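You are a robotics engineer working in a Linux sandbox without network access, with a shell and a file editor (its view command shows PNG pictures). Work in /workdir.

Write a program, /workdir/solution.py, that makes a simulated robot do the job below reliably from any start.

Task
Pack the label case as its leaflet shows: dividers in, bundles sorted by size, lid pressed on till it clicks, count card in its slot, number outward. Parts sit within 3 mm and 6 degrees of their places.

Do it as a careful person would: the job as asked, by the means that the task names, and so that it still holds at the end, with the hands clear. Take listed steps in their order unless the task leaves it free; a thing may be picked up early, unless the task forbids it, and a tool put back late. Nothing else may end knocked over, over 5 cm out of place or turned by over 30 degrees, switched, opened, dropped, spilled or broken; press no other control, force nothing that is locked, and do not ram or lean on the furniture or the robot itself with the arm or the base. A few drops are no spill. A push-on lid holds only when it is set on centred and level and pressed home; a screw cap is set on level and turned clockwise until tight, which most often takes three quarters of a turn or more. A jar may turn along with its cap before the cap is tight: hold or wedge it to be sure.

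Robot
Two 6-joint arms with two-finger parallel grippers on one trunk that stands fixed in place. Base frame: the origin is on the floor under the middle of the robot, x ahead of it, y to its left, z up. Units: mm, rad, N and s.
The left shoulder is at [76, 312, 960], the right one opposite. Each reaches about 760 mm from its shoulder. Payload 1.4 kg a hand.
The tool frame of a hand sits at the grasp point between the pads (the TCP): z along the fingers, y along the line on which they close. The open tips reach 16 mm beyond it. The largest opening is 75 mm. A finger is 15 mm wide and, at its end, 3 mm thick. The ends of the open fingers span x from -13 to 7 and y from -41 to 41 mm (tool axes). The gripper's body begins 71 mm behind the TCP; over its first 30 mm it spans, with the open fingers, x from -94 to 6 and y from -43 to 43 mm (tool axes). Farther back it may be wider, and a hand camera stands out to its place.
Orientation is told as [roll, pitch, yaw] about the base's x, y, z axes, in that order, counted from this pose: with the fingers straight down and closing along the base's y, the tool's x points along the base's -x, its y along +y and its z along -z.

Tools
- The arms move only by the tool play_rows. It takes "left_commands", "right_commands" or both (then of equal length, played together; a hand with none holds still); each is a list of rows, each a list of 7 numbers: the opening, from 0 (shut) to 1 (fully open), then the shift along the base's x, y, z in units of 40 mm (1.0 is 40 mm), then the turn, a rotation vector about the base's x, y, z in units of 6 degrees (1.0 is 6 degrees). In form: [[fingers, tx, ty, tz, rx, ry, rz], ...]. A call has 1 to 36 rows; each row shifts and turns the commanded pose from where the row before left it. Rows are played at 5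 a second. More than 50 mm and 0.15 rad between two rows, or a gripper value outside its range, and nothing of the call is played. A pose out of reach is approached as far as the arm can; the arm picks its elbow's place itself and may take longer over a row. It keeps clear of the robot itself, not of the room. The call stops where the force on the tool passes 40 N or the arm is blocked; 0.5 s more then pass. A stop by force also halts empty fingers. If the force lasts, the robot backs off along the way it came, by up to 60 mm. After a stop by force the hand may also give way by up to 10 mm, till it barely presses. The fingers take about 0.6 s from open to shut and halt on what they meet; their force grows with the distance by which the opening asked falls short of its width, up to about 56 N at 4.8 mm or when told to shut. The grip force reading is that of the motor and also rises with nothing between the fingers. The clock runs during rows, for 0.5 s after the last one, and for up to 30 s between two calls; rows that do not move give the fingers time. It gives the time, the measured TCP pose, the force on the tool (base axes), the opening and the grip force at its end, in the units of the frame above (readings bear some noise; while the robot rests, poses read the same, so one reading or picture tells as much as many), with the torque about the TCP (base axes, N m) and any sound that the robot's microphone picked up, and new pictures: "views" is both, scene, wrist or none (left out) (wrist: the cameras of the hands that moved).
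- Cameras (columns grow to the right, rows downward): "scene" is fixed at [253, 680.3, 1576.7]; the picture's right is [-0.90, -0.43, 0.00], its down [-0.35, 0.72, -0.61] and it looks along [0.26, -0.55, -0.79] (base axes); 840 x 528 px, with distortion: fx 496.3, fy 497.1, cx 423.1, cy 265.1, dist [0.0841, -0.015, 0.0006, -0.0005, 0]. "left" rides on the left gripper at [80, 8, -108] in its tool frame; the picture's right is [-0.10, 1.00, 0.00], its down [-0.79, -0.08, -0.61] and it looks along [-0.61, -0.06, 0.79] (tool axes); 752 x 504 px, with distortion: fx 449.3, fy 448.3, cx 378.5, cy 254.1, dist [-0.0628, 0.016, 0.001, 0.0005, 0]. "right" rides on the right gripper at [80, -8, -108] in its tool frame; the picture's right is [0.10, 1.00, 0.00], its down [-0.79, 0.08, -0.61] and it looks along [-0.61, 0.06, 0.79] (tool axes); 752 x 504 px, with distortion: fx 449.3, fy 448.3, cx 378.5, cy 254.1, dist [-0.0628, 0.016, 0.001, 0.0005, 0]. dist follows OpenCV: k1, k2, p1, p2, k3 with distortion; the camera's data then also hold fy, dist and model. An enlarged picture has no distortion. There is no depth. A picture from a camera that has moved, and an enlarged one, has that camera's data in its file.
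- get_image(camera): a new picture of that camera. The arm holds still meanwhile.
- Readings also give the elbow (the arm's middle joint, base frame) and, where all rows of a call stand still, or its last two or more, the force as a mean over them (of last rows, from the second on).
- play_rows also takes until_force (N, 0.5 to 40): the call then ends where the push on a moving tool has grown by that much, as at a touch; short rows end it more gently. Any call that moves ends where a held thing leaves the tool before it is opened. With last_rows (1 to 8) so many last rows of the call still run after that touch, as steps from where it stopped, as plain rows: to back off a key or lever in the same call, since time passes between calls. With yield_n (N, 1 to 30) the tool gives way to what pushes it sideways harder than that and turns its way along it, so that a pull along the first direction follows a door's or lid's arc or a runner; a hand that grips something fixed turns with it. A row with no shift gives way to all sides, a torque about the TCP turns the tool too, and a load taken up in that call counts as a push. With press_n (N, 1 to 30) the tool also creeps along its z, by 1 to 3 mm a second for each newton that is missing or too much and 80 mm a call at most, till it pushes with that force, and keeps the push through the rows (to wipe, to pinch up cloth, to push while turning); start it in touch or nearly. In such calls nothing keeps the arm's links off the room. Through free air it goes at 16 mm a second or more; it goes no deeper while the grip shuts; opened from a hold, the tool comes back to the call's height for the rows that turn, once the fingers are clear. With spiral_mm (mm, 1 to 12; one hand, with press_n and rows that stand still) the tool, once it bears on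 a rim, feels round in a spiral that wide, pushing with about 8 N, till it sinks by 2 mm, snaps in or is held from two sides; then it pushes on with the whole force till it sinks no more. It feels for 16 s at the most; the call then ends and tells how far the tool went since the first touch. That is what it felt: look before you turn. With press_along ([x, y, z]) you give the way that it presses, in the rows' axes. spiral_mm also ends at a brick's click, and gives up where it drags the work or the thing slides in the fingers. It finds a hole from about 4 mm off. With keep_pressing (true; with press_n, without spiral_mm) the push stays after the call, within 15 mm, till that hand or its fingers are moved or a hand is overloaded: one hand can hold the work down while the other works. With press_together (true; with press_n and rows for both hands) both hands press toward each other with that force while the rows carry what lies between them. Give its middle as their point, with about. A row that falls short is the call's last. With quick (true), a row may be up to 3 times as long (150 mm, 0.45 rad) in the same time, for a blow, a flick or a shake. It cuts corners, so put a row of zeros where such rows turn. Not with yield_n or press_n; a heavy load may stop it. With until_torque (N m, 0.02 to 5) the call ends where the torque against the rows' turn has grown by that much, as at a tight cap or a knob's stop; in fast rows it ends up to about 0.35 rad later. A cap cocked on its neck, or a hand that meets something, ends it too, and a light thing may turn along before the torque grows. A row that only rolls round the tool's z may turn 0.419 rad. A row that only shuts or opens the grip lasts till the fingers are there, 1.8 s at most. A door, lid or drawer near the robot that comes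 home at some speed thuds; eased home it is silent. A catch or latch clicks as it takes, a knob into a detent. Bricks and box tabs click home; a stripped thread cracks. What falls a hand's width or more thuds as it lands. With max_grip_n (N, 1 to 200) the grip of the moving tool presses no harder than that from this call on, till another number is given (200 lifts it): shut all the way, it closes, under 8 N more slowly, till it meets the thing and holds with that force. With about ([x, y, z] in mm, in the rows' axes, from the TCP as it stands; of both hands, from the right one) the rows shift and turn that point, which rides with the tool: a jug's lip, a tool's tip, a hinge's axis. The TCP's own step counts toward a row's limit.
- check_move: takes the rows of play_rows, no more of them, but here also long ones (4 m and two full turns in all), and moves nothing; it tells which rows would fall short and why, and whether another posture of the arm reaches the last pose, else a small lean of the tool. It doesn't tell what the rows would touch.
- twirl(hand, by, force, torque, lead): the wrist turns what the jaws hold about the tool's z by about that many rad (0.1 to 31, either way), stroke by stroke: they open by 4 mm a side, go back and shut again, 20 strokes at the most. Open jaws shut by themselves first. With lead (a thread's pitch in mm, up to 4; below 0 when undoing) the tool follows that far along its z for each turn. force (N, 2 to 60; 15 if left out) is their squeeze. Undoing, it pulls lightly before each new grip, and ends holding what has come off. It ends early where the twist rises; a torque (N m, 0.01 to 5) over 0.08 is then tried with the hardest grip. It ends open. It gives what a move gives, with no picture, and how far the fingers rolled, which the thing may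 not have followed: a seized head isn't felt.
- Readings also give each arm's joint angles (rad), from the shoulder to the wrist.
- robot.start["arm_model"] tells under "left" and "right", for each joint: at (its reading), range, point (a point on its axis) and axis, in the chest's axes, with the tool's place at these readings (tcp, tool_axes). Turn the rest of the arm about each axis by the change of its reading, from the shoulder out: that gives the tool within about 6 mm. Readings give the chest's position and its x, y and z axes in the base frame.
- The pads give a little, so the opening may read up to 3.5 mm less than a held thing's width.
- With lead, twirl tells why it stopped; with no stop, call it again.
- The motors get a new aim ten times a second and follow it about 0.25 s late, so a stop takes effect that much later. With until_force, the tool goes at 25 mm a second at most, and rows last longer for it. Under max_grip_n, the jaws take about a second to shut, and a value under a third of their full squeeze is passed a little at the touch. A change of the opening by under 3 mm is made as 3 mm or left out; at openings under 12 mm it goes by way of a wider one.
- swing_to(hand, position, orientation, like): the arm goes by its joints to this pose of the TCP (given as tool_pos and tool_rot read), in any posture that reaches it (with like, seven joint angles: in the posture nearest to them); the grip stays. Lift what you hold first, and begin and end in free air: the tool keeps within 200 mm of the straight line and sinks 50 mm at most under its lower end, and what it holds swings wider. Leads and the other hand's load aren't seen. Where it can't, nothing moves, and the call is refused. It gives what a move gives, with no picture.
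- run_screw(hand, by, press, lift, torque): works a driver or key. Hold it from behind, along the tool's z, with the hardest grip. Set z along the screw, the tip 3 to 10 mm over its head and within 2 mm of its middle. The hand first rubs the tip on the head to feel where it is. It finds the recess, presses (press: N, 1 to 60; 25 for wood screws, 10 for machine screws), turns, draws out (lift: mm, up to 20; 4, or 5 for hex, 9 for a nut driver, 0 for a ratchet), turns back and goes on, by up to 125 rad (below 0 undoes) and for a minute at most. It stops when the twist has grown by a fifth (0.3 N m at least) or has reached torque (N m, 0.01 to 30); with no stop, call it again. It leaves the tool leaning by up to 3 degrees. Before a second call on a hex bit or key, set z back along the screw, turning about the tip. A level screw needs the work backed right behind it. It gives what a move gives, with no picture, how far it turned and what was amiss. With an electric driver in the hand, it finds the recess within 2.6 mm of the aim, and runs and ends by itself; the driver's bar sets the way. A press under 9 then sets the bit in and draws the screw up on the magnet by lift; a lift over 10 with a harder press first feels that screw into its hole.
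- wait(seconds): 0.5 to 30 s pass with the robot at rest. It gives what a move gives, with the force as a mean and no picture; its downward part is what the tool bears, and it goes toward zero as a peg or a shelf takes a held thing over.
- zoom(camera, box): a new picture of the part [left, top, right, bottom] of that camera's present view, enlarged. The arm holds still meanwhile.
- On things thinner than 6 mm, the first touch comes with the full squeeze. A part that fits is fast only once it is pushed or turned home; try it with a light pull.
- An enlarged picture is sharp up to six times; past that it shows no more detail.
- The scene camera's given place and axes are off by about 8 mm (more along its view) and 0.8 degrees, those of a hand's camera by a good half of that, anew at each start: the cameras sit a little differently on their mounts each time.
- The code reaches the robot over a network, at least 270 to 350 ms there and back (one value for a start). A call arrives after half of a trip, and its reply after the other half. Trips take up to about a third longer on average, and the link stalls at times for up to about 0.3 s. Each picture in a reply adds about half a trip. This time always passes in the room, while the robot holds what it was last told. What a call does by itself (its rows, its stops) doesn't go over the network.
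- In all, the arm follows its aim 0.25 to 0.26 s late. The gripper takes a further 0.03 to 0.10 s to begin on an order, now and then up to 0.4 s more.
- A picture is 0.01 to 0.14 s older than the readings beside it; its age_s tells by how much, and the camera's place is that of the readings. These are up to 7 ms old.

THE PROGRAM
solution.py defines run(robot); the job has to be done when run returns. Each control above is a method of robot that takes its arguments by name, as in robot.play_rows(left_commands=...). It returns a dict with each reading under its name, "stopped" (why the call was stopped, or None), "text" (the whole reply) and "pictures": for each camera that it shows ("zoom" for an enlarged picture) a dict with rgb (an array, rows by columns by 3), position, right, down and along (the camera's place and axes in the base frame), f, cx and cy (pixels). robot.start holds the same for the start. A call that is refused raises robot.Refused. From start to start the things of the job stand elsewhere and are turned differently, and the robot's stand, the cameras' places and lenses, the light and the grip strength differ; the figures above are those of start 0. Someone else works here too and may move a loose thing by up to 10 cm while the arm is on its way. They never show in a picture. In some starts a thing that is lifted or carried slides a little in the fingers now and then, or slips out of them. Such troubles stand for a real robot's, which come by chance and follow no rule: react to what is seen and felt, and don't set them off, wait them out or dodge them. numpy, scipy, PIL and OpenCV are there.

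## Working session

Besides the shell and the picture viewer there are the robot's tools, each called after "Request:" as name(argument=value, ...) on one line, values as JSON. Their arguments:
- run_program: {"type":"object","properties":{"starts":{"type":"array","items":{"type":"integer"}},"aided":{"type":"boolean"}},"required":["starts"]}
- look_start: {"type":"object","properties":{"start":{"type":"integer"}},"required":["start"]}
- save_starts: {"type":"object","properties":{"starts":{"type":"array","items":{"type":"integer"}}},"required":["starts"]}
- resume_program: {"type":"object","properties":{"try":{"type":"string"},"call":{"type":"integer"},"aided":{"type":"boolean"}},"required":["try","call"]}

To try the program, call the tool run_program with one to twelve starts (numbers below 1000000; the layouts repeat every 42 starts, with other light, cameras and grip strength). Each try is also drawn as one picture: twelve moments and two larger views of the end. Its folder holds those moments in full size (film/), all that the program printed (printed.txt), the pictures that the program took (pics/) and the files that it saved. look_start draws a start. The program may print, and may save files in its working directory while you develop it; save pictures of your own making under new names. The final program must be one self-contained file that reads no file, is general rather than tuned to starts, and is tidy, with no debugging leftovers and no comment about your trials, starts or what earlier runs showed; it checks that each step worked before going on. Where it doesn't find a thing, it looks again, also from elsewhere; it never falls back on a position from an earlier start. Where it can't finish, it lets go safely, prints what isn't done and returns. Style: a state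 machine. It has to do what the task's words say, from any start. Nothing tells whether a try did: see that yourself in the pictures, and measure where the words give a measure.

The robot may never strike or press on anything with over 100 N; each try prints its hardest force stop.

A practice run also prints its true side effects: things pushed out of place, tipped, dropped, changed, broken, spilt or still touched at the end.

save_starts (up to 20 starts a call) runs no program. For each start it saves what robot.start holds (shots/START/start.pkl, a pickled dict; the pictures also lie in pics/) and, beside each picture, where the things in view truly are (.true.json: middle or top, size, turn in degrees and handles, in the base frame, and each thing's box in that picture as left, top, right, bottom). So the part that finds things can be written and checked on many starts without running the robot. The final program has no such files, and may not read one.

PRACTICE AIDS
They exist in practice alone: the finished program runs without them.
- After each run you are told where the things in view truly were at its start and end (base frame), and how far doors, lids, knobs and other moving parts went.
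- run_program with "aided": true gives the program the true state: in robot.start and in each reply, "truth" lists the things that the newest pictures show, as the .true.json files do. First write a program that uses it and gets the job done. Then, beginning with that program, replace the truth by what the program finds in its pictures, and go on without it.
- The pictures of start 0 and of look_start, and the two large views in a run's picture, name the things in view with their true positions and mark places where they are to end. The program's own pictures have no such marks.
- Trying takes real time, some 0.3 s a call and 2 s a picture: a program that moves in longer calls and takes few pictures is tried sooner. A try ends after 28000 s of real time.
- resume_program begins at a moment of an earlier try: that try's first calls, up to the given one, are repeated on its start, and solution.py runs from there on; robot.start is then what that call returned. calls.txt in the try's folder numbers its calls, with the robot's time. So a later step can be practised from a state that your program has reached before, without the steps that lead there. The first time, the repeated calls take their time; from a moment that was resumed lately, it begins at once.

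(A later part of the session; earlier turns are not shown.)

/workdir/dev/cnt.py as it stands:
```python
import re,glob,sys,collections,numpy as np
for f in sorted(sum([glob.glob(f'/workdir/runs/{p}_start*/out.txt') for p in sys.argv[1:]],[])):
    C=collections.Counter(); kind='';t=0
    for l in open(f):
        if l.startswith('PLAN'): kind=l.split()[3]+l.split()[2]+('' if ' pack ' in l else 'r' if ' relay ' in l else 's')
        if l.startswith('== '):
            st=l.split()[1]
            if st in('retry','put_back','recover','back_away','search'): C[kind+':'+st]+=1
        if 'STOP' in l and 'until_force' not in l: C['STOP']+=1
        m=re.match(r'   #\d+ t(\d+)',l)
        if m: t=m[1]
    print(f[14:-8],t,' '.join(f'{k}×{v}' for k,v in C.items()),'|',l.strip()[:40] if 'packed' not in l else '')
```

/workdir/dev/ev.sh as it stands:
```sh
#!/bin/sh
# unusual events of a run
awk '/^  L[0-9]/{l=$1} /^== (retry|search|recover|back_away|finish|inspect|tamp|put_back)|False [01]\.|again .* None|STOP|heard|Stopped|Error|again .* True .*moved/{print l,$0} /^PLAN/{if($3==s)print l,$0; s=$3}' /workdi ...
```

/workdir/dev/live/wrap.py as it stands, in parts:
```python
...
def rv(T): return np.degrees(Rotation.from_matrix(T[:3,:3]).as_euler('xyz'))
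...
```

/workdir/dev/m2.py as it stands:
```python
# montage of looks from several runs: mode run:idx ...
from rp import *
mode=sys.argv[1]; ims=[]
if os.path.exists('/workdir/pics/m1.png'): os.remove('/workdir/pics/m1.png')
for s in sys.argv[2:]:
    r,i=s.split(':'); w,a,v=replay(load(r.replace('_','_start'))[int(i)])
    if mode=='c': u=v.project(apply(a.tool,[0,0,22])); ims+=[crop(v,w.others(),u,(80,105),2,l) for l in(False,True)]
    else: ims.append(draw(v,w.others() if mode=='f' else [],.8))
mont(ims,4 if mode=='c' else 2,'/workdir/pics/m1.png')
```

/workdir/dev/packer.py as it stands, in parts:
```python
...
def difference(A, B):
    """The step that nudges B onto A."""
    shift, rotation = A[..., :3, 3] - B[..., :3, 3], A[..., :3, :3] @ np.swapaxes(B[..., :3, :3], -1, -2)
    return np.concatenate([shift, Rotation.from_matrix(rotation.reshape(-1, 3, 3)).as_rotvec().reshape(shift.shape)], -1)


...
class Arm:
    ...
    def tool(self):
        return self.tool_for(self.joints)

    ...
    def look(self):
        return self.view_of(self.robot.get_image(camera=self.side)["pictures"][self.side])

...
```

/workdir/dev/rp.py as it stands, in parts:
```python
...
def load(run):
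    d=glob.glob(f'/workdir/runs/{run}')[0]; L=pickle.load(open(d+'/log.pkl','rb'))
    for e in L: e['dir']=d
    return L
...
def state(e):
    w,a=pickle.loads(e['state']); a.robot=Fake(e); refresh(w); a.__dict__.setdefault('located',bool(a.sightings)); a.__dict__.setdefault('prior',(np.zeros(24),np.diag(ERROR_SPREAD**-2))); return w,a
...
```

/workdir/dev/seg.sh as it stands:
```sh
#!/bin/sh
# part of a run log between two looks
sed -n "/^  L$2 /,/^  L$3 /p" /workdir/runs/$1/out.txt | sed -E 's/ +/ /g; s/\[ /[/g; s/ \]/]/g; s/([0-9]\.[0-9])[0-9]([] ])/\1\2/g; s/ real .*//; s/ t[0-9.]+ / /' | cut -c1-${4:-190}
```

```bash
cd /workdir/dev; python cnt.py 028; tail -62 ../runs/028_start257/out.txt | grep -v '^   #' | cut -c1-190
```

```text
028_start246 802 :search×6 | 
028_start247 758 :search×7 | 
028_start248 760 :search×7 xxxl7:back_away×1 xxxl7:search×1 | 
028_start249 778 :search×7 | 
028_start250 888 :search×6 divider1:back_away×1 xxl6:retry×2 xxl6:put_back×1 xxxl10:retry×1 xxxl10:put_back×1 | 
028_start251 744 :search×7 xl2:search×1 | 
028_start252 816 :search×6 xxl6:put_back×1 xxxl8:search×1 | 
028_start254 1017 :search×6 case0s:search×1 divider0r:retry×6 divider1:retry×1 xxl6:back_away×1 | 
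028_start255 729 :search×7 xxl6:search×1 | 
028_start257 880 :search×6 divider0:retry×1 divider1r:retry×1 | 
028_start264 1509 :search×6 divider0r:back_away×1 divider0r:retry×16 divider0r:put_back×1 divider0:search×4 card12:retry×4 | 
028_start282 933 :search×6 divider0r:retry×1 xxl6:put_back×1 card12:retry×1 | 
  again cloth True 0.97/34 at [-133.38   58.09   17.9 ] [90.  0. 89.] moved [-0.08  1.4   0.95] [ 0.   3.8 -0.5] 
  again cloth True 0.97/34 at [-133.38   58.09   17.9 ] [90.  0. 89.] moved [-0.    0.01 -0.  ] [ 0.  0. -0.] 
== choose #502 real 1589 cpu 132
== present_slot #502 real 1589 cpu 132
== choose #502 real 1589 cpu 133
== present_slot #502 real 1589 cpu 133
== choose #502 real 1589 cpu 133
PLAN step 12 card at [-88. 245.  20.] left w 2.0 gap 7.0 pack cost 3.46 grip [  0. -21. 180.] skew 11 target [ -51. -116.   24.] [ 0.  0. 90.]
== approach #502 real 1590 cpu 133
  L152 #504 tool [-96.31 247.15  74.74] lag 1.0 case [-120.76   59.45] -0.86 b0.63/541 c0.84/95
  again card True 0.82/51 at [-87.6 245.   20. ] [ 0.  0. 90.] moved [0. 0. 0.] [0. 0. 0.]  ERR [0. 0. 0.]
== grasp #504 real 1598 cpu 135
== carry #509 real 1608 cpu 135
  L153 #511 tool [-162.18  -55.11   90.86] lag 0.1 case [-123.14   58.65] -0.42 b0.90/97 c0.76/131 h0.94/36 h1.00/35 off [13.16 -2.14 42.99] [-1.4  -2.07 -1.32] slide [0.08 0.04 0.37] 0.2 ER
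== insert #511 real 1614 cpu 135
  L154 #513 tool [-175.15  -52.85   62.54] lag -0.1 case [-122.6    58.23] -0.54 b0.91/78 c0.62/136 h0.78/36 h0.85/34 off [-0.97  1.11 14.56] [0.24 0.27 0.32] slide [0.06 0.05 0.37] 0.2 ERR 
  L155 #515 tool [-174.92  -54.39   63.2 ] lag -0.0 case [-122.63   57.76] -0.54 b0.89/81 c0.81/98 h0.92/36 h0.94/34 off [-0.67 -0.   15.22] [0.15 0.19 0.32] slide [0.07 0.04 0.37] 0.2 ERR [
  L156 #517 tool [-175.17  -54.82   62.51] lag -0.1 case [-122.64   57.71] -0.52 b0.90/79 c0.82/99 h0.83/36 h0.88/34 off [-0.96 -0.31 14.52] [ 0.23  0.14 -0.15] slide [0.07 0.05 0.37] 0.2 ER
  L157 #519 tool [-174.87  -54.81   63.02] lag 0.0 case [-122.67   58.05] -0.50 b0.91/78 c0.84/96 h0.92/36 h0.97/34 off [-0.64 -0.66 15.03] [ 0.17  0.11 -0.14] slide [0.07 0.05 0.37] 0.2 ERR
  L158 #521 tool [-174.68  -53.69   63.04] lag -0.1 case [-122.48   58.89] -0.56 b0.90/77 c0.70/119 h0.92/36 h0.94/34 off [-0.55 -0.47 15.06] [ 0.11  0.2  -0.19] slide [0.07 0.05 0.37] 0.2 E
  L159 #527 tool [-173.82  -53.02   48.42] lag 0.6 case [-122.71   58.33] -0.46 b0.99/67 c0.83/132 h0.93/15 h1.00/14 off [0.29 0.91 0.42] [ 0.17  0.24 -0.21] slide [0.1  0.01 0.38] 0.2 ERR [
== release #527 real 1639 cpu 136
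== verify #530 real 1644 cpu 137
  L160 #532 tool [-199.67  -61.43  100.44] lag -0.7 case [-122.62   58.16] -0.64 b0.91/70 c0.89/279
  again card True 0.69/42 at [-174.24  -57.78   24.  ] [-0. -0. 89.] moved [ 0.27 -0.21 -0.  ] [ 0.  -0.  -0.1]  ERR [ 3.4 -2.8 -0. ]
== choose #532 real 1649 cpu 137
== return_case #532 real 1649 cpu 137
== choose #532 real 1649 cpu 137
== return_case #532 real 1649 cpu 137
== choose #532 real 1649 cpu 137
== return_case #532 real 1649 cpu 137
== choose #532 real 1649 cpu 137
== inspect #532 real 1649 cpu 137
  L161 #534 tool [-185.01   59.49  148.34] lag 1.0 case [-121.66   58.52] -0.83 b0.50/367 c0.69/378
  again lid True 0.85/291 at [-121.66   58.94   19.99] [ 0.  1. -1.] moved [ 0.    0.42 -0.21] [0.3 0.5 0.2]  ERR [ 4.9 -3.1 -1. ]
  again card True 0.67/42 at [-173.78  -56.85   24.  ] [-0. -0. 90.] moved [ 0.16  0.18 -0.  ] [ 0.  -0.   0.4]  ERR [ 3.8 -1.9 -0. ]
== choose #534 real 1652 cpu 138
== finish #534 real 1652 cpu 138
The case is packed.
```

```bash
cd /workdir/dev; sh ev.sh 028_start264 130
```

```text
L8 again cloth False 0.00/90 at [-313 -193 3] [89 -9 91] moved [0 0 0] [0 0 0] 
L8 == search #21 
L8 PLAN step 0 lid at [-119 47 12] left w 56 gap 7 slide cost -31 grip [0 -24 0] skew 0
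L10 PLAN step 0 case at [-0 1 0] left w 3 gap 7 slide cost 3 grip [0 -42 0] skew 0
L12 PLAN step 0 divider at [-33 245 13] left w 2 gap 7 relay cost 17 grip [0 -33 0] skew 20
L13 == back_away #58 
L14 PLAN step 0 divider at [-33 245 13] left w 2 gap 7 relay cost 18 grip [0 -30 180] skew 20
L21 == retry #85 
L26 == retry #101 
L32 == retry #118 
L35 == retry #129 
L38 == retry #140 
L43 == retry #155 
L46 == retry #166 
L52 == retry #179 
L52 == put_back #180 
L55 == retry #190 
L60 == retry #205 
L66 == retry #218 
L70 == retry #231 
L75 == retry #246 
L81 == retry #259 
L86 == retry #274 
L93 == retry #293 
L93 #294 t473 l n11 g0 d [-0 0 -52 ] w 2 11  {'until_force': 12} STOP  7 (left hand): the force on the tool changed by as much as 
L94 PLAN step 0 divider at [-48 103 22] left w 2 gap 7 pack cost 5 grip [0 -51 180] skew 0
L95 == search #301 
L96 == search #303 
L97 == search #305 
L98 == search #307 
L99 PLAN step 0 divider at [-49 106 25] left w 2 gap 7 pack cost 5 grip [0 -51 180] skew 0
L105 PLAN step 1 divider at [22 245 13] left w 46 gap 7 relay cost 27 grip [0 -45 -90] skew 0
L106 again divider None 1.00/14 at [22 245 13 ] [0 0 90] ERR [0 0 0]
L111 PLAN step 1 divider at [-33 245 13] left w 2 gap 7 pack cost 15 grip [0 -30 180] skew 20
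L154 PLAN step 5 xxl at [-208 -224 12] left w 27 gap 7 pack cost 2 grip [0 -39 0] skew 0
L167 PLAN step 6 xxl at [-196 255 14] left w 44 gap 7 relay cost 8 grip [0 -60 90] skew 0
L172 PLAN step 6 xxl at [-198 256 12] left w 27 gap 7 pack cost 3 grip [0 -39 180] skew 0
L221 == inspect #696 
L228 #721 t1214 l n15 g0 d [0 0 0] w 55 52  {'press_n': 26, 'press_along': [0, 0, -1]} EXTRA {'heard': 'snap'}
L232 PLAN step 12 card at [-88 245 20] left w 2 gap 7 pack cost 3 grip [0 -21 180] skew 6
L234 == retry #751 
L236 == retry #756 
L238 == retry #761 
L240 == retry #766 
L252 again cloth None 0.77/13 at [-16 64 15] [88 -0 91] moved [0 0 0] [0 0 0] 
L253 again cloth False 0.00/51 at [-16 63 15] [88 -0 91] moved [0 0 0] [0 0 0] 
L254 again cloth False 0.00/62 at [-17 92 17 ] [90 -0 90] moved [0 0 0] [0 0 0] 
L254 == inspect #814 
L257 PLAN step 12 card at [-105 -144 24] right w 2 gap 7 pack cost 1 grip [0 18 180] skew 0
L270 again cloth False 0.00/41 at [-11 86 16] [81 -2 91] moved [0 0 0] [0 0 0] 
L270 == inspect #876 
L271 == finish #878 
```

```bash
cd /workdir/dev; cat s2.sh; grep -n 'cloth' ../runs/028_start257/out.txt | cut -c1-130; sh s2.sh 028_start264 8 22 200
```

```text
#!/bin/sh
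sh /workdir/dev/seg.sh $1 $2 $3 400 | sed -E 's/ case \[[^]]*\] [-0-9.]+//; s/; the commanded.*//; s/stopped in row//; s/the force on the tool passed its limit//; s/\(the readings[^)]*\)//' | cut -c1-${4:-200}
729:  new cloth [-133.77   55.55   16.95] [86. -0. 90.] False 
734:  again cloth None 0.85/13 at [-133.56   55.45   16.95] [86. -0. 90.] moved [0. 0. 0.] [0. 0. 0.] 
735:  again cloth None 0.85/13 at [-133.56   55.45   16.95] [86. -0. 90.] moved [0. 0. 0.] [0. 0. 0.] 
738:  again cloth True 0.97/34 at [-133.38   58.09   17.9 ] [90.  0. 89.] moved [-0.08  1.4   0.95] [ 0.   3.8 -0.5] 
739:  again cloth True 0.97/34 at [-133.38   58.09   17.9 ] [90.  0. 89.] moved [-0.    0.01 -0.  ] [ 0.  0. -0.] 
 L8 #21 tool [-348.8 -190.8 97.3] lag -0.3 b0.79/193 c0.82/251
 again cloth False 0.00/90 at [-313.7 -193.6 3.7] [89. -9. 91.] moved [0. 0. 0.] [0. 0. 0.] 
== choose #21
== search #21
== choose #21
== search #21
== choose #21
== search #21
== choose #21
== search #21
== choose #21
== search #21
== choose #21
== search #21
== choose #21
== make_way #21
PLAN step 0 lid at [-119. 47. 12.] left w 56.0 gap 7.0 slide cost -31.7 grip [0. -24. 0.] skew 0 target [-163. -30. 12.] [-0. 0. 0.]
== approach #21
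 #22 r n17 g75 d [-29.7 -388.7 120.2] w 74.9 0.0 F [-1.3, 1.4, -1.2] 
 #23 l n21 g70 d [277.3 -398.6 -139.0] w 69.8 0.1 F [-2.7, 1.0, 0.2] 
 L9 #24 tool [-124.6 46.4 81.7] lag 0.6 b0.84/164 c0.91/656
 again lid True 0.78/341 at [-118.8 47.0 12.2] [0. 0. 2.] moved [0.3 0.0 0.0] [0.2 0.2 0.3] ERR [0.7 0.1 0.2]
== grasp #24
 #25 l n2 g70 d [0.8 -0.0 -7.8] w 69.8 0.1 F [-1.4, 0.0, 0.3] 
 #26 l n4 g70 d [-0.5 0.6 -22.4] w 69.8 0.1 F [0.3, -0.2, 0.7] {'until_force': 15} 
 #27 l n1 g70 d [0.0 0.0 -0.5] w 69.8 0.0 F [-3.5, 1.5, 1.8] {'until_force': 15} 
 #28 l n2 g0 d [0. 0. 0.] w 55.1 53.1 F [4.0, -1.9, 1.9] {'max_grip_n': 200} 
== slide #28
 #29 l n15 g0 d [-43.4 -74.1 -0.0] w 55.1 52.8 F [2.8, -0.3, 3.2] 
 #30 l n1 g0 d [-5.1 -1.7 -0.7] w 55.1 53.2 F [-2.1, 3.4, 1.9] 
 #31 l n2 g61 d [0. 0. 0.] w 61.2 0.1 F [0.0, -0.7, 1.4] 
 #32 l n3 g61 d [-2.7 -0.8 13.4] w 61.2 0.1 F [1.8, -1.3, -0.8] 
 #33 l n2 g61 d [0.8 -0.6 34.9] w 61.2 0.2 F [-3.3, 0.9, -0.4] 
 #34 l n6 g75 d [-60.7 26.5 57.1] w 74.9 0.0 F [-4.6, 2.4, -1.6] 
 L10 #35 tool [-233.1 -3.1 152.1] lag 1.8 b0.89/129 c0.83/629
== choose #35
== make_way #35
== choose #35
== make_way #35
== choose #35
== fetch_case #35
PLAN step 0 case at [-0. 1. 0.] left w 3.2 gap 7.0 slide cost 3.0 grip [0. -42. 0.] skew 0 target [-57. 30. 0.] [0. 0. -0.]
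== approach #35
 #36 l n13 g17 d [226.3 139.6 -101.4] w 16.9 0.1 F [0.6, 0.2, 1.4] 
 L11 #37 tool [-12.0 141.1 58.2] lag 0.7 b0.92/180 c0.98/348
== grasp #37
 #38 l n2 g17 d [4.1 -0.6 -10.0] w 16.9 0.1 F [-3.9, 1.4, 0.2] 
 #39 l n4 g17 d [0. 0.3 -22.4] w 16.9 0.0 F [-0.8, 0.8, 0.7] {'until_force': 15} 
 #40 l n1 g17 d [-0.0 -0.1 -0.5] w 16.9 0.0 F [-6.9, 2.0, 0.9] {'until_force': 15} 
 #41 l n2 g0 d [0. 0. 0.] w 2.2 53.5 F [1.6, -0.4, 0.5] {'max_grip_n': 200} 
== slide #41
 #42 l n11 g0 d [-56.1 30.1 0.4] w 2.2 53.1 F [6.4, -1.1, 0.2] 
 #43 l n1 g0 d [-0.7 0.2 -0.0] w 2.2 52.9 F [1.7, -0.7, -0.3] 
 #44 l n2 g13 d [0. 0. 0.] w 13.0 0.1 F [0.0, -0.1, -0.2] 
 #45 l n3 g13 d [-0.0 0.2 14.1] w 13.0 0.1 F [-1.4, 0.1, -0.9] 
 #46 l n2 g13 d [-0.0 -0.5 33.0] w 13.0 0.1 F [-0.3, -0.3, -1.2] 
 #47 l n9 g75 d [-93.3 -132.5 67.0] w 74.5 0.1 F [-2.0, -0.2, -0.4] 
 L12 #48 tool [-155.1 32.3 135.3] lag 1.3 b0.80/253 c0.94/806
== choose #48
== fetch_case #48
== choose #48
== fetch_case #48
== choose #48
PLAN step 0 divider at [-33. 245. 13.] left w 2.4 gap 7.0 relay cost 17.1 grip [0. -33. 0.] skew 20 target [-52. 104. 17.] [0. 0. 1.]
== approach #48
 #49 l n17 g16 d [111.4 206.5 -74.0] w 16.6 0.0 F [-6.3, 1.5, 0.9] 
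 L13 #50 tool [-48.3 241.3 61.3] lag 0.7 b0.68/527 c0.00/0
 again divider True 0.86/63 at [-32.6 245. 13.] [0. 0. 90.] moved [0. 0. 0.] [0. 0. 0.] ERR [0. 0. 0.]
== grasp #50
 #51 l n1 g16 d [3.5 -1.7 -4.4] w 16.6 0.1 F [-2.3, 1.0, -0.1] 
 #52 l n1 g16 d [0.3 -0.1 0.5] w 16.6 0.0 F [2.9, 0.6, 0.1] 
 #53 l n4 g16 d [7.6 0.0 -20.2] w 16.6 0.0 F [5.5, -0.9, -1.2] {'until_force': 15} 
 #54 l n1 g16 d [0.4 -0.0 0.6] w 16.6 0.0 F [-4.6, -0.1, -0.7] {'until_force': 15} 
 #55 l n2 g16 d [-6.2 0.1 0.0] w 16.6 0.5 F [-3.5, 0.9, -0.2] {'until_force': 15} 
 #56 l n1 g16 d [0.5 -0.0 -0.7] w 16.6 0.7 F [4.9, -1.1, 1.5] {'until_force': 15} 
 #57 l n2 g0 d [0. 0. 0.] w 0.0 18.9 F [4.4, -0.1, -0.4] {'max_grip_n': 9} 
 #58 l n2 g16 d [0. 0. 0.] w 15.8 0.0 F [-3.7, 0.2, -1.1] 
== back_away #58
 #59 l n4 g16 d [-14.2 0.1 28.1] w 15.8 0.1 F [-2.4, 0.6, -0.4] 
== choose #59
== survey #59
 #60 l n18 g75 d [-81.5 -1.1 84.8] w 74.9 0.1 F [3.1, -0.8, 0.1] 
 L14 #61 tool [-132.0 244.1 144.7] lag 1.3 b0.92/419 c0.84/440
== choose #61
PLAN step 0 divider at [-33. 245. 13.] left w 2.4 gap 7.0 relay cost 18.3 grip [0. -30. 180.] skew 20 target [-52. 104. 17.] [0. 0. -179.]
== approach #61
 #62 l n18 g16 d [84.8 9.9 -85.6] w 18.0 0.1 F [-7.8, -0.5, 0.2] 
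 L15 #63 tool [-49.0 252.6 64.4] lag 3.5 b0.54/481 c0.88/333
 again divider True 0.84/68 at [-32.6 245. 13.] [0. 0. 90.] moved [0. 0. 0.] [0. 0. 0.] ERR [0. 0. 0.]
== grasp #63
 #64 l n2 g16 d [4.1 -2.0 -4.8] w 18.0 0.1 F [1.9, 0.3, 0.4] 
 #65 l n1 g16 d [-0.2 -0.1 -0.9] w 18.0 0.1 F [-1.2, 0.1, 0.5] 
 #66 l n1 g16 d [-0.2 -0.2 -0.8] w 18.0 0.0 F [-8.0, -1.1, 1.1] 
 #67 l n4 g16 d [7.1 -0.1 -20.7] w 18.0 0.0 F [1.8, 0.0, 0.6] {'until_force': 15} 
 #68 l n1 g16 d [0.5 -0.0 -0.4] w 18.0 0.1 F [2.1, 0.8, 0.7] {'until_force': 15} 
 #69 l n1 g16 d [0.3 -0.0 -0.4] w 18.0 0.1 F [-5.9, -0.9, 1.4] {'until_force': 15} 
 #70 l n2 g0 d [0. 0. 0.] w 2.9 12.3 F [0.4, 0.4, 0.2] {'max_grip_n': 9} 
 #71 l n5 g0 d [-3.7 -0.4 17.3] w 2.2 9.1 F [-7.5, -0.8, 0.6] 
 #72 l n5 g0 d [1.2 0.0 18.2] w 2.2 8.4 F [3.6, 0.6, -1.5] 
 #73 l n2 g0 d [0. 0. 0.] w 2.2 9.3 F [7.5, 0.7, -1.5] {'max_grip_n': 200} 
== carry #73
 #74 l n19 g0 d [-15.8 -142.9 1.2] w 2.5 9.2 F [-7.1, 1.7, 3.4] 
 L16 #75 tool [-50.2 101.4 79.6] lag -0.2 b0.12/193 c0.27/370 b0.34/175 c0.27/358 c0.78/599 c0.78/599 c0.78/599 h0.55/75 h0.67/69 off [7.1 -2.3 39.4] [0.0 -1.9 0.3] slide [1.8 0.2 2.2] 0.1 ERR [26.9 -
== set_down #75
 #76 l n6 g0 d [-4.6 2.1 -23.] w 2.2 8.6 F [-0.7, 0.2, 0.2] 
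 L17 #77 tool [-62.2 107.0 51.8] lag 0.0 b0.74/228 c0.49/590 c0.80/548 c0.80/548 h0.64/70 h0.73/66 off [-6. 3.4 11.5] [0.2 0.8 0.4] slide [1.8 0.3 2.2] 0.1 ERR [1.7 0.5 2.5]
 #78 l n2 g0 d [5.9 -3.2 4.1] w 2.2 8.4 F [2.8, -1.0, -0.8] 
 L18 #79 tool [-57.2 105.8 54.7] lag -0.6 b0.77/213 c0.96/525 h0.58/73 h0.72/64 off [-0.7 2.1 14.4] [0.1 0.5 0.3] slide [1.7 0.2 2.2] 0.1 ERR [3. 0.2 2.5]
 #80 l n1 g0 d [-0.0 -2.5 0.7] w 2.2 9.1 F [1.3, -0.3, -0.5] 
 L19 #81 tool [-57.1 103.5 54.7] lag -1.0 b0.78/203 c0.97/531 h0.59/73 h0.69/71 off [-0.7 -0.2 14.4] [0.1 0.4 0.1] slide [1.8 0.2 2.2] 0.1 ERR [3. -0.2 2.5]
 #82 l n1 g0 d [0.2 -0.3 0.3] w 2.2 8.1 F [-4.6, 1.0, 0.2] 
 L20 #83 tool [-55.6 102.8 55.5] lag -0.6 b0.78/198 c0.96/525 h0.56/73 h0.65/71 off [1.0 -0.9 15.2] [0.0 -0.0 -0.1] slide [1.7 0.1 2.2] 0.1 ERR [2.8 0.1 2.3]
 #84 l n1 g0 d [-0.5 0.6 0.1] w 2.2 8.9 F [-1.2, 0.2, 0.7] 
 L21 #85 tool [-57.3 103.3 53.8] lag -1.4 b0.78/201 c0.97/535 h0.59/73 h0.68/71 off [-0.8 -0.4 13.5] [0.1 0.2 -0.1] slide [1.8 0.2 2.2] 0.1 ERR [2.9 -0.4 1.5]
== retry #85
 #86 l n3 g0 d [-0.5 -0.7 13.5] w 2.2 8.9 F [0.7, -1.2, -1.6] 
== carry #86
 #87 l n4 g0 d [0.9 0.2 4.1] w 2.2 8.6 F [-5.1, 1.7, -0.3] 
 L22 #88 tool [-56.1 102.8 73.4] lag 0.5 b0.78/215 c0.97/441 h0.65/71 h0.74/70 off [0.8 -0.8 33.3] [0.3 -0.4 -0.0] slide [1.6 0.2 2.1] 0.2 ERR [2.6 0.2 2.3]
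```

```bash
cd /workdir/dev; python m2.py f 028_264:11 028_264:16 028_264:21 028_264:94
```

```text
(no output)
```

View /workdir/pics/m1.png

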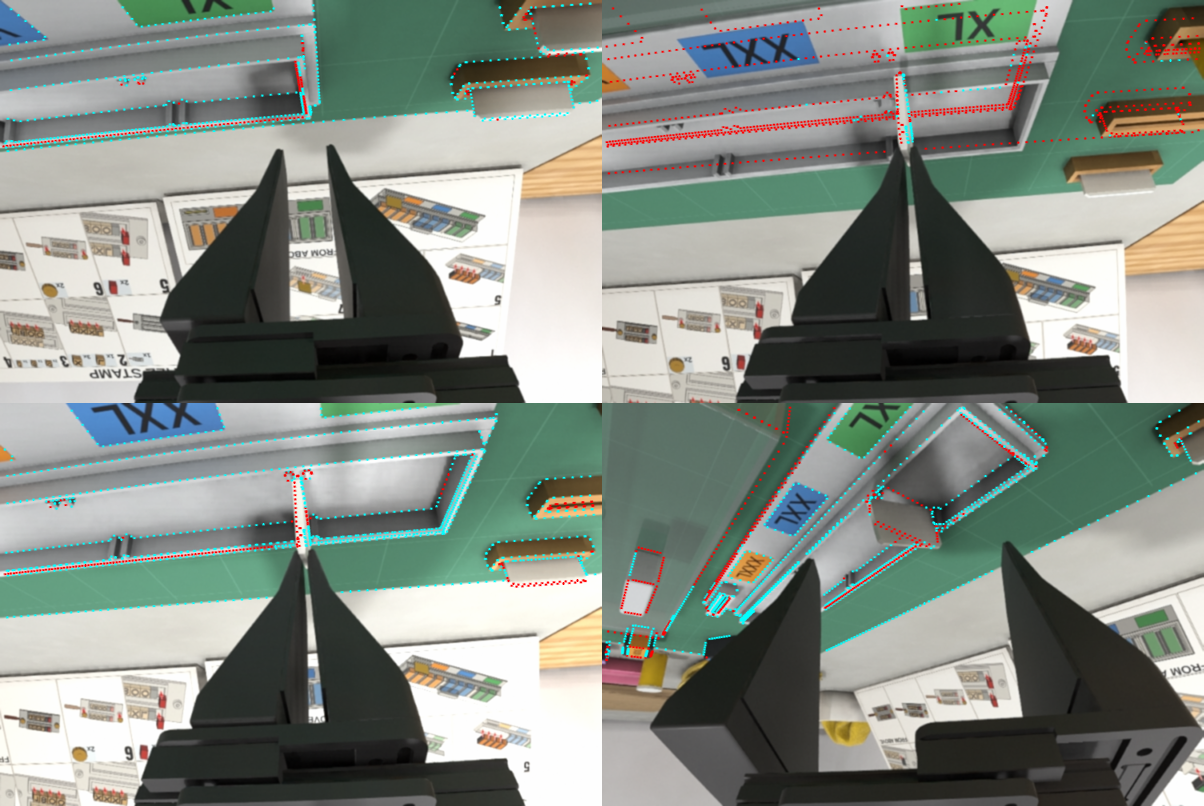

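```bash
cd /workdir/dev; grep -E '^  L(1[2-9]|2[0-9]|3[0-9]|4[0-9]) ' ../runs/028_start264/out.txt | sed -E 's/ +/ /g; s/\[ /[/g; s/([0-9]\.[0-9])[0-9]/\1/g; s/slide.*ERR/ERR/; s/( c0.[0-9]\/[0-9]+)+ h/ h/' | cut -c1-170; grep -h -A4 "max_grip_n': 9}" ../runs/028*/out.txt | grep max_grip | cut -c1-110 | sed -E 's/ +/ /g; s/d \[[^]]*\]//; s/F \[[^]]*\]//'; cat > u6.py <<'E'
from rp import *
L=load('028_start264')
for i in range(12,19):
    w,a=state(L[i]); r0=a.reading; v=a.look(); print(i,'read',r0[:3,3],difference(a.reading,r0)[:3],'lag',a.lag[:3],'tool',a.tool[:3,3],rv(a.tool).round(),'slack',difference(a.slack,np.eye(4))[:3],'stand',a.errors[:6],a.joints)
E
python u6.py
```

```text
 L12 #48 tool [-155.1 32.3 135.3] lag 1.3 case [-50.0 27.2] 1.2 b0.8/253 c0.9/806
 L13 #50 tool [-48.3 241.3 61.3] lag 0.7 case [-50.0 27.2] 1.2 b0.6/527 c0.0/0
 L14 #61 tool [-132.0 244.1 144.7] lag 1.3 case [-50.0 27.4] 1.3 b0.9/419 c0.8/440
 L15 #63 tool [-49.0 252.6 64.4] lag 3.5 case [-50.2 26.7] 1.1 b0.5/481 c0.8/333
 L16 #75 tool [-50.2 101.4 79.6] lag -0.2 case [-22.7 16.8] 1.0 b0.1/193 c0.2/370 b0.3/175 h0.5/75 h0.6/69 off [7.1 -2.3 39.4] [0.0 -1.9 0.3] ERR [26.9 -9.3 27.5]
 L17 #77 tool [-62.2 107.0 51.8] lag 0.0 case [-50.1 27.2] 1.1 b0.7/228 h0.6/70 h0.7/66 off [-6. 3.4 11.5] [0.2 0.8 0.4] ERR [1.7 0.5 2.5]
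 L18 #79 tool [-57.2 105.8 54.7] lag -0.6 case [-49.7 27.2] 1.2 b0.7/213 h0.5/73 h0.7/64 off [-0.7 2.1 14.4] [0.1 0.5 0.3] ERR [3. 0.2 2.5]
 L19 #81 tool [-57.1 103.5 54.7] lag -1.0 case [-49.5 27.1] 1.3 b0.7/203 h0.5/73 h0.6/71 off [-0.7 -0.2 14.4] [0.1 0.4 0.1] ERR [3. -0.2 2.5]
 L20 #83 tool [-55.6 102.8 55.5] lag -0.6 case [-49.6 27.1] 1.2 b0.7/198 h0.5/73 h0.6/71 off [1.0 -0.9 15.2] [0.0 -0.0 -0.1] ERR [2.8 0.1 2.3]
 L21 #85 tool [-57.3 103.3 53.8] lag -1.4 case [-49.6 27.2 ] 1.2 b0.7/201 h0.5/73 h0.6/71 off [-0.8 -0.4 13.5] [0.1 0.2 -0.1 ] ERR [2.9 -0.4 1.5]
 L22 #88 tool [-56.1 102.8 73.4 ] lag 0.5 case [-49.5 27.1] 1.2 b0.7/215 h0.6/71 h0.7/70 off [0.8 -0.8 33.3] [0.3 -0.4 -0.0] ERR [2.6 0.2 2.3]
 L23 #90 tool [-56.8 102.7 57.2] lag 0.7 case [-49.5 27.2] 1.3 b0.8/196 h0.5/73 h0.6/71 off [-0.3 -1.0 17. ] [0.0 0.1 -0.2 ] ERR [2.4 -0. 2. ]
 L24 #92 tool [-57.0 102.8 56.5] lag 0.4 case [-49.5 27.3] 1.2 b0.7/196 h0.5/73 h0.6/71 off [-0.4 -0.9 16.3] [0.0 0.1 -0.2] ERR [2.3 0.1 2.3]
 L25 #94 tool [-56.9 103.3 56.6 ] lag 0.0 case [-49.4 27.3] 1.2 b0.7/199 h0.5/73 h0.6/71 off [-0.3 -0.4 16.3] [0.0 0.1 -0.1] ERR [2.4 0.6 2.3]
 L26 #101 tool [-53.3 104.3 47.2] lag 4.7 case [-49.2 27.1] 1.2 b0.7/180 h0.5/54 h0.6/52 off [3.5 0.4 7.0] [0.0 -0.7 -0.1] ERR [2.3 0.5 1.1]
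 L27 #104 tool [-57.8 105.6 71.6] lag 0.7 case [-49.2 27.2] 1.1 b0.7/223 h0.6/73 h0.7/70 off [-1.1 1.8 31.4] [-0.0 0.0 -0.0] ERR [1.6 -0.2 1.4]
 L28 #106 tool [-55.7 104.8 57.9] lag 1.1 case [-49.2 27.1] 1.2 b0.7/207 h0.7/73 h0.7/73 off [0.9 1.0 17.7] [-0.1 -0.0 0.0] ERR [1.7 0. 1.8]
 L29 #108 tool [-55.5 104.5 57.8] lag 1.2 case [-49.2 27.1] 1.2 b0.7/202 h0.7/73 h0.7/73 off [1.2 0.6 17.6] [-0.1 -0.1 0.0] ERR [2. -0.3 1.7]
 L30 #110 tool [-55.5 104.4 57.6] lag 1.2 case [-49.2 27.1] 1.2 b0.7/202 h0.7/73 h0.7/72 off [1.1 0.6 17.4] [-0.1 -0.1 0.0] ERR [1.9 0.6 1.5]
 L31 #112 tool [-56.2 103.7 55.6] lag -0.1 case [-49.2 27.1] 1.2 b0.7/200 h0.6/73 h0.7/71 off [0.3 -0.0 15.4] [0.0 0.2 -0.0] ERR [2.1 -0. 1.5]
 L32 #118 tool [-55.6 102.9 47.7] lag 5.4 case [-49.2 27.1] 1.2 b0.7/186 h0.4/62 h0.7/64 off [1.2 -0.6 7.5] [0.6 -0.6 -0.0] ERR [2. 0.4 1.6]
 L33 #121 tool [-58.6 101.4 70.1] lag -0.4 case [-49.0 27.2] 1.1 b0.7/210 h0.4/71 h0.6/65 off [-1.8 -2.3 30.1] [0.3 -0.0 -0.1] ERR [2.9 -0.3 1.1]
 L34 #123 tool [-57. 103.1 57.5] lag 0.7 case [-49.0 27.3] 1.1 b0.7/197 h0.5/73 h0.6/70 off [-0.2 -0.5 17.3] [0.2 -0.2 -0.0] ERR [2.5 0.4 1.3]
 L35 #129 tool [-55.8 103.9 47.7] lag 5.2 case [-49.0 27.2 ] 1.2 b0.7/187 h0.5/60 h0.6/56 off [0.8 0.2 7.4] [0.2 -0.2 -0.1 ] ERR [2.6 0.3 1.5]
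 L36 #132 tool [-58.0 104.4 70.0] lag -0.3 case [-48.9 27.1] 1.1 b0.7/218 h0.5/70 h0.7/67 off [-1.2 0.7 29.9] [0.2 0.0 0.0] ERR [2.5 -0.2 2. ]
 L37 #134 tool [-56.7 103.9 57.8] lag 0.7 case [-48.9 27.1] 1.1 b0.7/201 h0.5/73 h0.7/65 off [-0.0 0.1 17.5] [-0.0 -0.2 -0.0] ERR [2.7 0.2 1.6]
 L38 #140 tool [-55.6 103.2 47.6] lag 4.5 case [-48.9 27.0] 1.2 b0.7/185 h0.5/62 h0.7/60 off [1.1 -0.4 7.4] [0.1 -0.4 -0.1] ERR [1.9 0.6 1.5]
 L39 #143 tool [-57.2 102.8 70.6] lag 0.1 case [-48.8 27.1] 1.1 b0.7/210 h0.5/70 h0.7/67 off [-0.3 -0.9 30.7 ] [-0. -0. -0.0] ERR [2.4 0.1 1.7]
 L40 #145 tool [-56.6 103.0 58.7] lag 1.6 case [-48.8 27.2] 1.1 b0.7/197 h0.4/73 h0.6/68 off [0.0 -0.8 18.4] [-0.0 -0.1 -0.3] ERR [2.8 0.2 1.5]
 L41 #147 tool [-57.8 103.6 54.7] lag -0.8 case [-48.8 27.2] 1.1 b0.7/199 h0.6/73 h0.7/70 off [-1.2 -0.1 14.5] [-0.2 0.0 0.2] ERR [2.5 -0.1 1.5]
 L42 #149 tool [-56.9 103.4 56.5] lag 0.4 case [-48.7 27.2 ] 1.1 b0.7/197 h0.5/73 h0.6/71 off [-0.2 -0.4 16.2] [-0.2 -0.0 0.1] ERR [2.4 0.6 1.3]
 L43 #155 tool [-55.8 103.2 47.7 ] lag 5.9 case [-48.7 27.1] 1.1 b0.7/186 h0.5/60 h0.7/60 off [0.8 -0.5 7.4] [-0.1 -0.0 0.0] ERR [2.6 0.5 1.4]
 L44 #158 tool [-58.1 103.9 70.6] lag 0.2 case [-48.6 27.1] 1.1 b0.7/218 h0.6/70 h0.7/69 off [-1.3 0.2 30.7 ] [0.1 0.3 0.1] ERR [2.4 0.3 1.7]
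 L45 #160 tool [-56.4 103.5 57.4] lag 0.8 case [-48.7 27.1] 1.1 b0.7/197 h0.5/73 h0.7/69 off [0.3 -0.2 17.1] [-0.1 -0.2 0.0] ERR [2.1 -0.3 1.2]
 L46 #166 tool [-55.3 103.4 47.6] lag 4.9 case [-48.6 27.1] 1.1 b0.7/185 h0.6/62 h0.7/63 off [1.4 -0.4 7.4 ] [-0.2 -0.4 0.1] ERR [2.2 0.6 1.4]
 L47 #169 tool [-57.6 104.1 71.6] lag 0.5 case [-48.6 27.1] 1.1 b0.7/218 h0.5/70 h0.7/87 off [-1.0 0.2 31.3] [-0.0 -0.1 0.2] ERR [2.7 0.3 1.4]
 L48 #171 tool [-55.5 103.5 59.7] lag 2.2 case [-48.6 27.1] 1.1 b0.7/198 h0.4/73 h0.6/64 off [1.1 -0.3 19.5 ] [-0.1 -0.2 -0.1] ERR [1.9 0.7 1.5]
 L49 #173 tool [-55.4 103.9 57.3] lag 1.3 case [-48.5 27.0] 1.1 b0.8/199 h0.5/73 h0.7/68 off [1.1 0.1 17.0] [-0.0 0.0 0.0] ERR [2.9 0.2 1.1]
 #79 t188.9 l n2 g0  w 2.6 11.6  {'max_grip_n': 9} 
 #81 t192.0 l n2 g0  w 1.9 53.9  {'max_grip_n': 200} 
 #73 t167.4 l n2 g0  w 2.4 10.8  {'max_grip_n': 9} 
 #75 t170.5 l n2 g0  w 1.8 53.5  {'max_grip_n': 200} 
 #23 t89.2 l n2 g0  w 3.0 7.6  {'max_grip_n': 9} 
 #25 t92.9 l n2 g0  w 1.6 54.9  {'max_grip_n': 200} 
 #47 t132.9 l n2 g0  w 3.1 12.2  {'max_grip_n': 9} 
 #50 t138.0 l n2 g0  w 1.6 55.7  {'max_grip_n': 200} 
 #60 t149.7 l n2 g0  w 2.9 9.1  {'max_grip_n': 9} 
 #63 t154.9 l n2 g0  w 2.5 7.8  {'max_grip_n': 200} 
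 #81 t186.9 l n2 g0  w 2.8 11.7  {'max_grip_n': 9} 
 #84 t191.9 l n2 g0  w 1.7 55.8  {'max_grip_n': 200} 
 #66 t176.3 l n2 g0  w 2.3 11.9  {'max_grip_n': 9} 
 #68 t179.4 l n2 g0  w 1.7 57.8  {'max_grip_n': 200} 
 #189 t380.8 l n2 g0  w 45.6 9.1  {'max_grip_n': 9} 
 #24 t86.9 l n2 g0  w 3.3 5.9  {'max_grip_n': 9} 
 #26 t90.0 l n2 g0  w 1.9 55.8  {'max_grip_n': 200} 
 #56 t133.6 l n2 g0  w 3.0 12.6  {'max_grip_n': 9} 
 #59 t138.5 l n2 g0  w 1.9 55.9  {'max_grip_n': 200} 
 #51 t136.0 l n2 g0  w 2.9 12.4  {'max_grip_n': 9} 
 #54 t141.1 l n2 g0  w 1.7 50.1  {'max_grip_n': 200} 
 #104 t208.7 l n2 g0  w 45.6 10.5  {'max_grip_n': 9} 
 #145 t273.2 l n2 g0  w 2.9 13.1  {'max_grip_n': 9} 
 #148 t278.7 l n2 g0  w 1.7 50.3  {'max_grip_n': 200} 
 #507 t838.9 l n2 g0  w 2.4 11.9  {'max_grip_n': 9} 
 #509 t842.0 l n2 g0  w 1.0 49.7  {'max_grip_n': 200} 
 #57 t165.4 l n2 g0  w 0.0 18.9  {'max_grip_n': 9} 
 #70 t193.7 l n2 g0  w 2.9 12.3  {'max_grip_n': 9} 
 #73 t198.9 l n2 g0  w 2.2 9.3  {'max_grip_n': 200} 
 #342 t570.4 l n2 g0  w 45.4 10.5  {'max_grip_n': 9} 
 #367 t612.8 l n2 g0  w 2.9 24.1  {'max_grip_n': 9} 
 #370 t618.0 l n2 g0  w 2.2 20.2  {'max_grip_n': 200} 
 #123 t257.3 l n2 g0  w 3.4 9.7  {'max_grip_n': 9} 
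 #126 t262.6 l n2 g0  w 1.7 59.2  {'max_grip_n': 200} 
12 read [524.6  90.8 869. ] [-0.15 -0.13  0.16] lag [-0.34 -0.13  1.33] tool [-155.43   34.82  136.44] [180.  25. 179.] slack [ 0.1   0.02 -0.87] stand [-26.43   9.79  -3.23  -0.    -0.     0.  ] [-0.44  0.86  1.04  0.92 -0.15 -0.47]
13 read [637.3 297.2 794. ] [-0.31  0.21  0.56] lag [0.51 0.11 0.71] tool [-46.2  239.49  61.45] [-157.   31.  -78.] slack [-0.06 -0.02  0.26] stand [-25.84   9.19  -3.16  -0.    -0.     0.  ] [-0.1   1.2   0.73  1.   -0.59 -1.76]
14 read [547.1 295.3 881.1] [ 0.19  0.29 -0.08] lag [1.32 0.38 1.3 ] tool [-131.23  245.48  144.85] [ 180.   20. -180.] slack [0.03 0.14 0.42] stand [-28.35   9.39  -3.86  -0.    -0.    -0.  ] [ 0.    0.83  1.04  1.01  0.01 -0.08]
15 read [630.1 305.9 795.9] [ 0.91 -0.24  2.09] lag [0.39 0.32 3.47] tool [-46.84 250.69  64.63] [157.  28.  79.] slack [ 0.32 -0.56  0.29] stand [-28.61   8.58  -4.11  -0.    -0.     0.  ] [0.1  1.19 0.72 1.01 0.57 1.6 ]
16 read [628.7 157.9 811.4] [ 2.28 -0.29 -0.18] lag [ 2.28 -0.29 -0.18] tool [-50.28 101.43  79.63] [-180.   32. -179.] slack [ 0.08 -0.5  -0.35] stand [-29.18   8.67  -4.55  -0.    -0.     0.  ] [-0.26  1.2   0.66  0.82 -0.13 -0.32]
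17 read [620.2 162.3 784.2] [0.13 0.07 0.04] lag [0.13 0.07 0.04] tool [-60.2  106.08  51.82] [ 180.   29. -179.] slack [ 0.08 -0.5  -0.35] stand [-29.18   8.67  -4.55  -0.    -0.     0.  ] [-0.25  1.22  0.71  0.8  -0.12 -0.32]
18 read [626.4 158.1 788.4] [-0.82  0.18 -0.61] lag [-0.61 -0.51 -0.59] tool [-57.13 102.92  55.55] [ 180.   30. -179.] slack [-0.15  0.05 -0.21] stand [-31.35   9.88  -4.3   -0.    -0.     0.  ] [-0.26  1.25  0.63  0.84 -0.12 -0.32]
```

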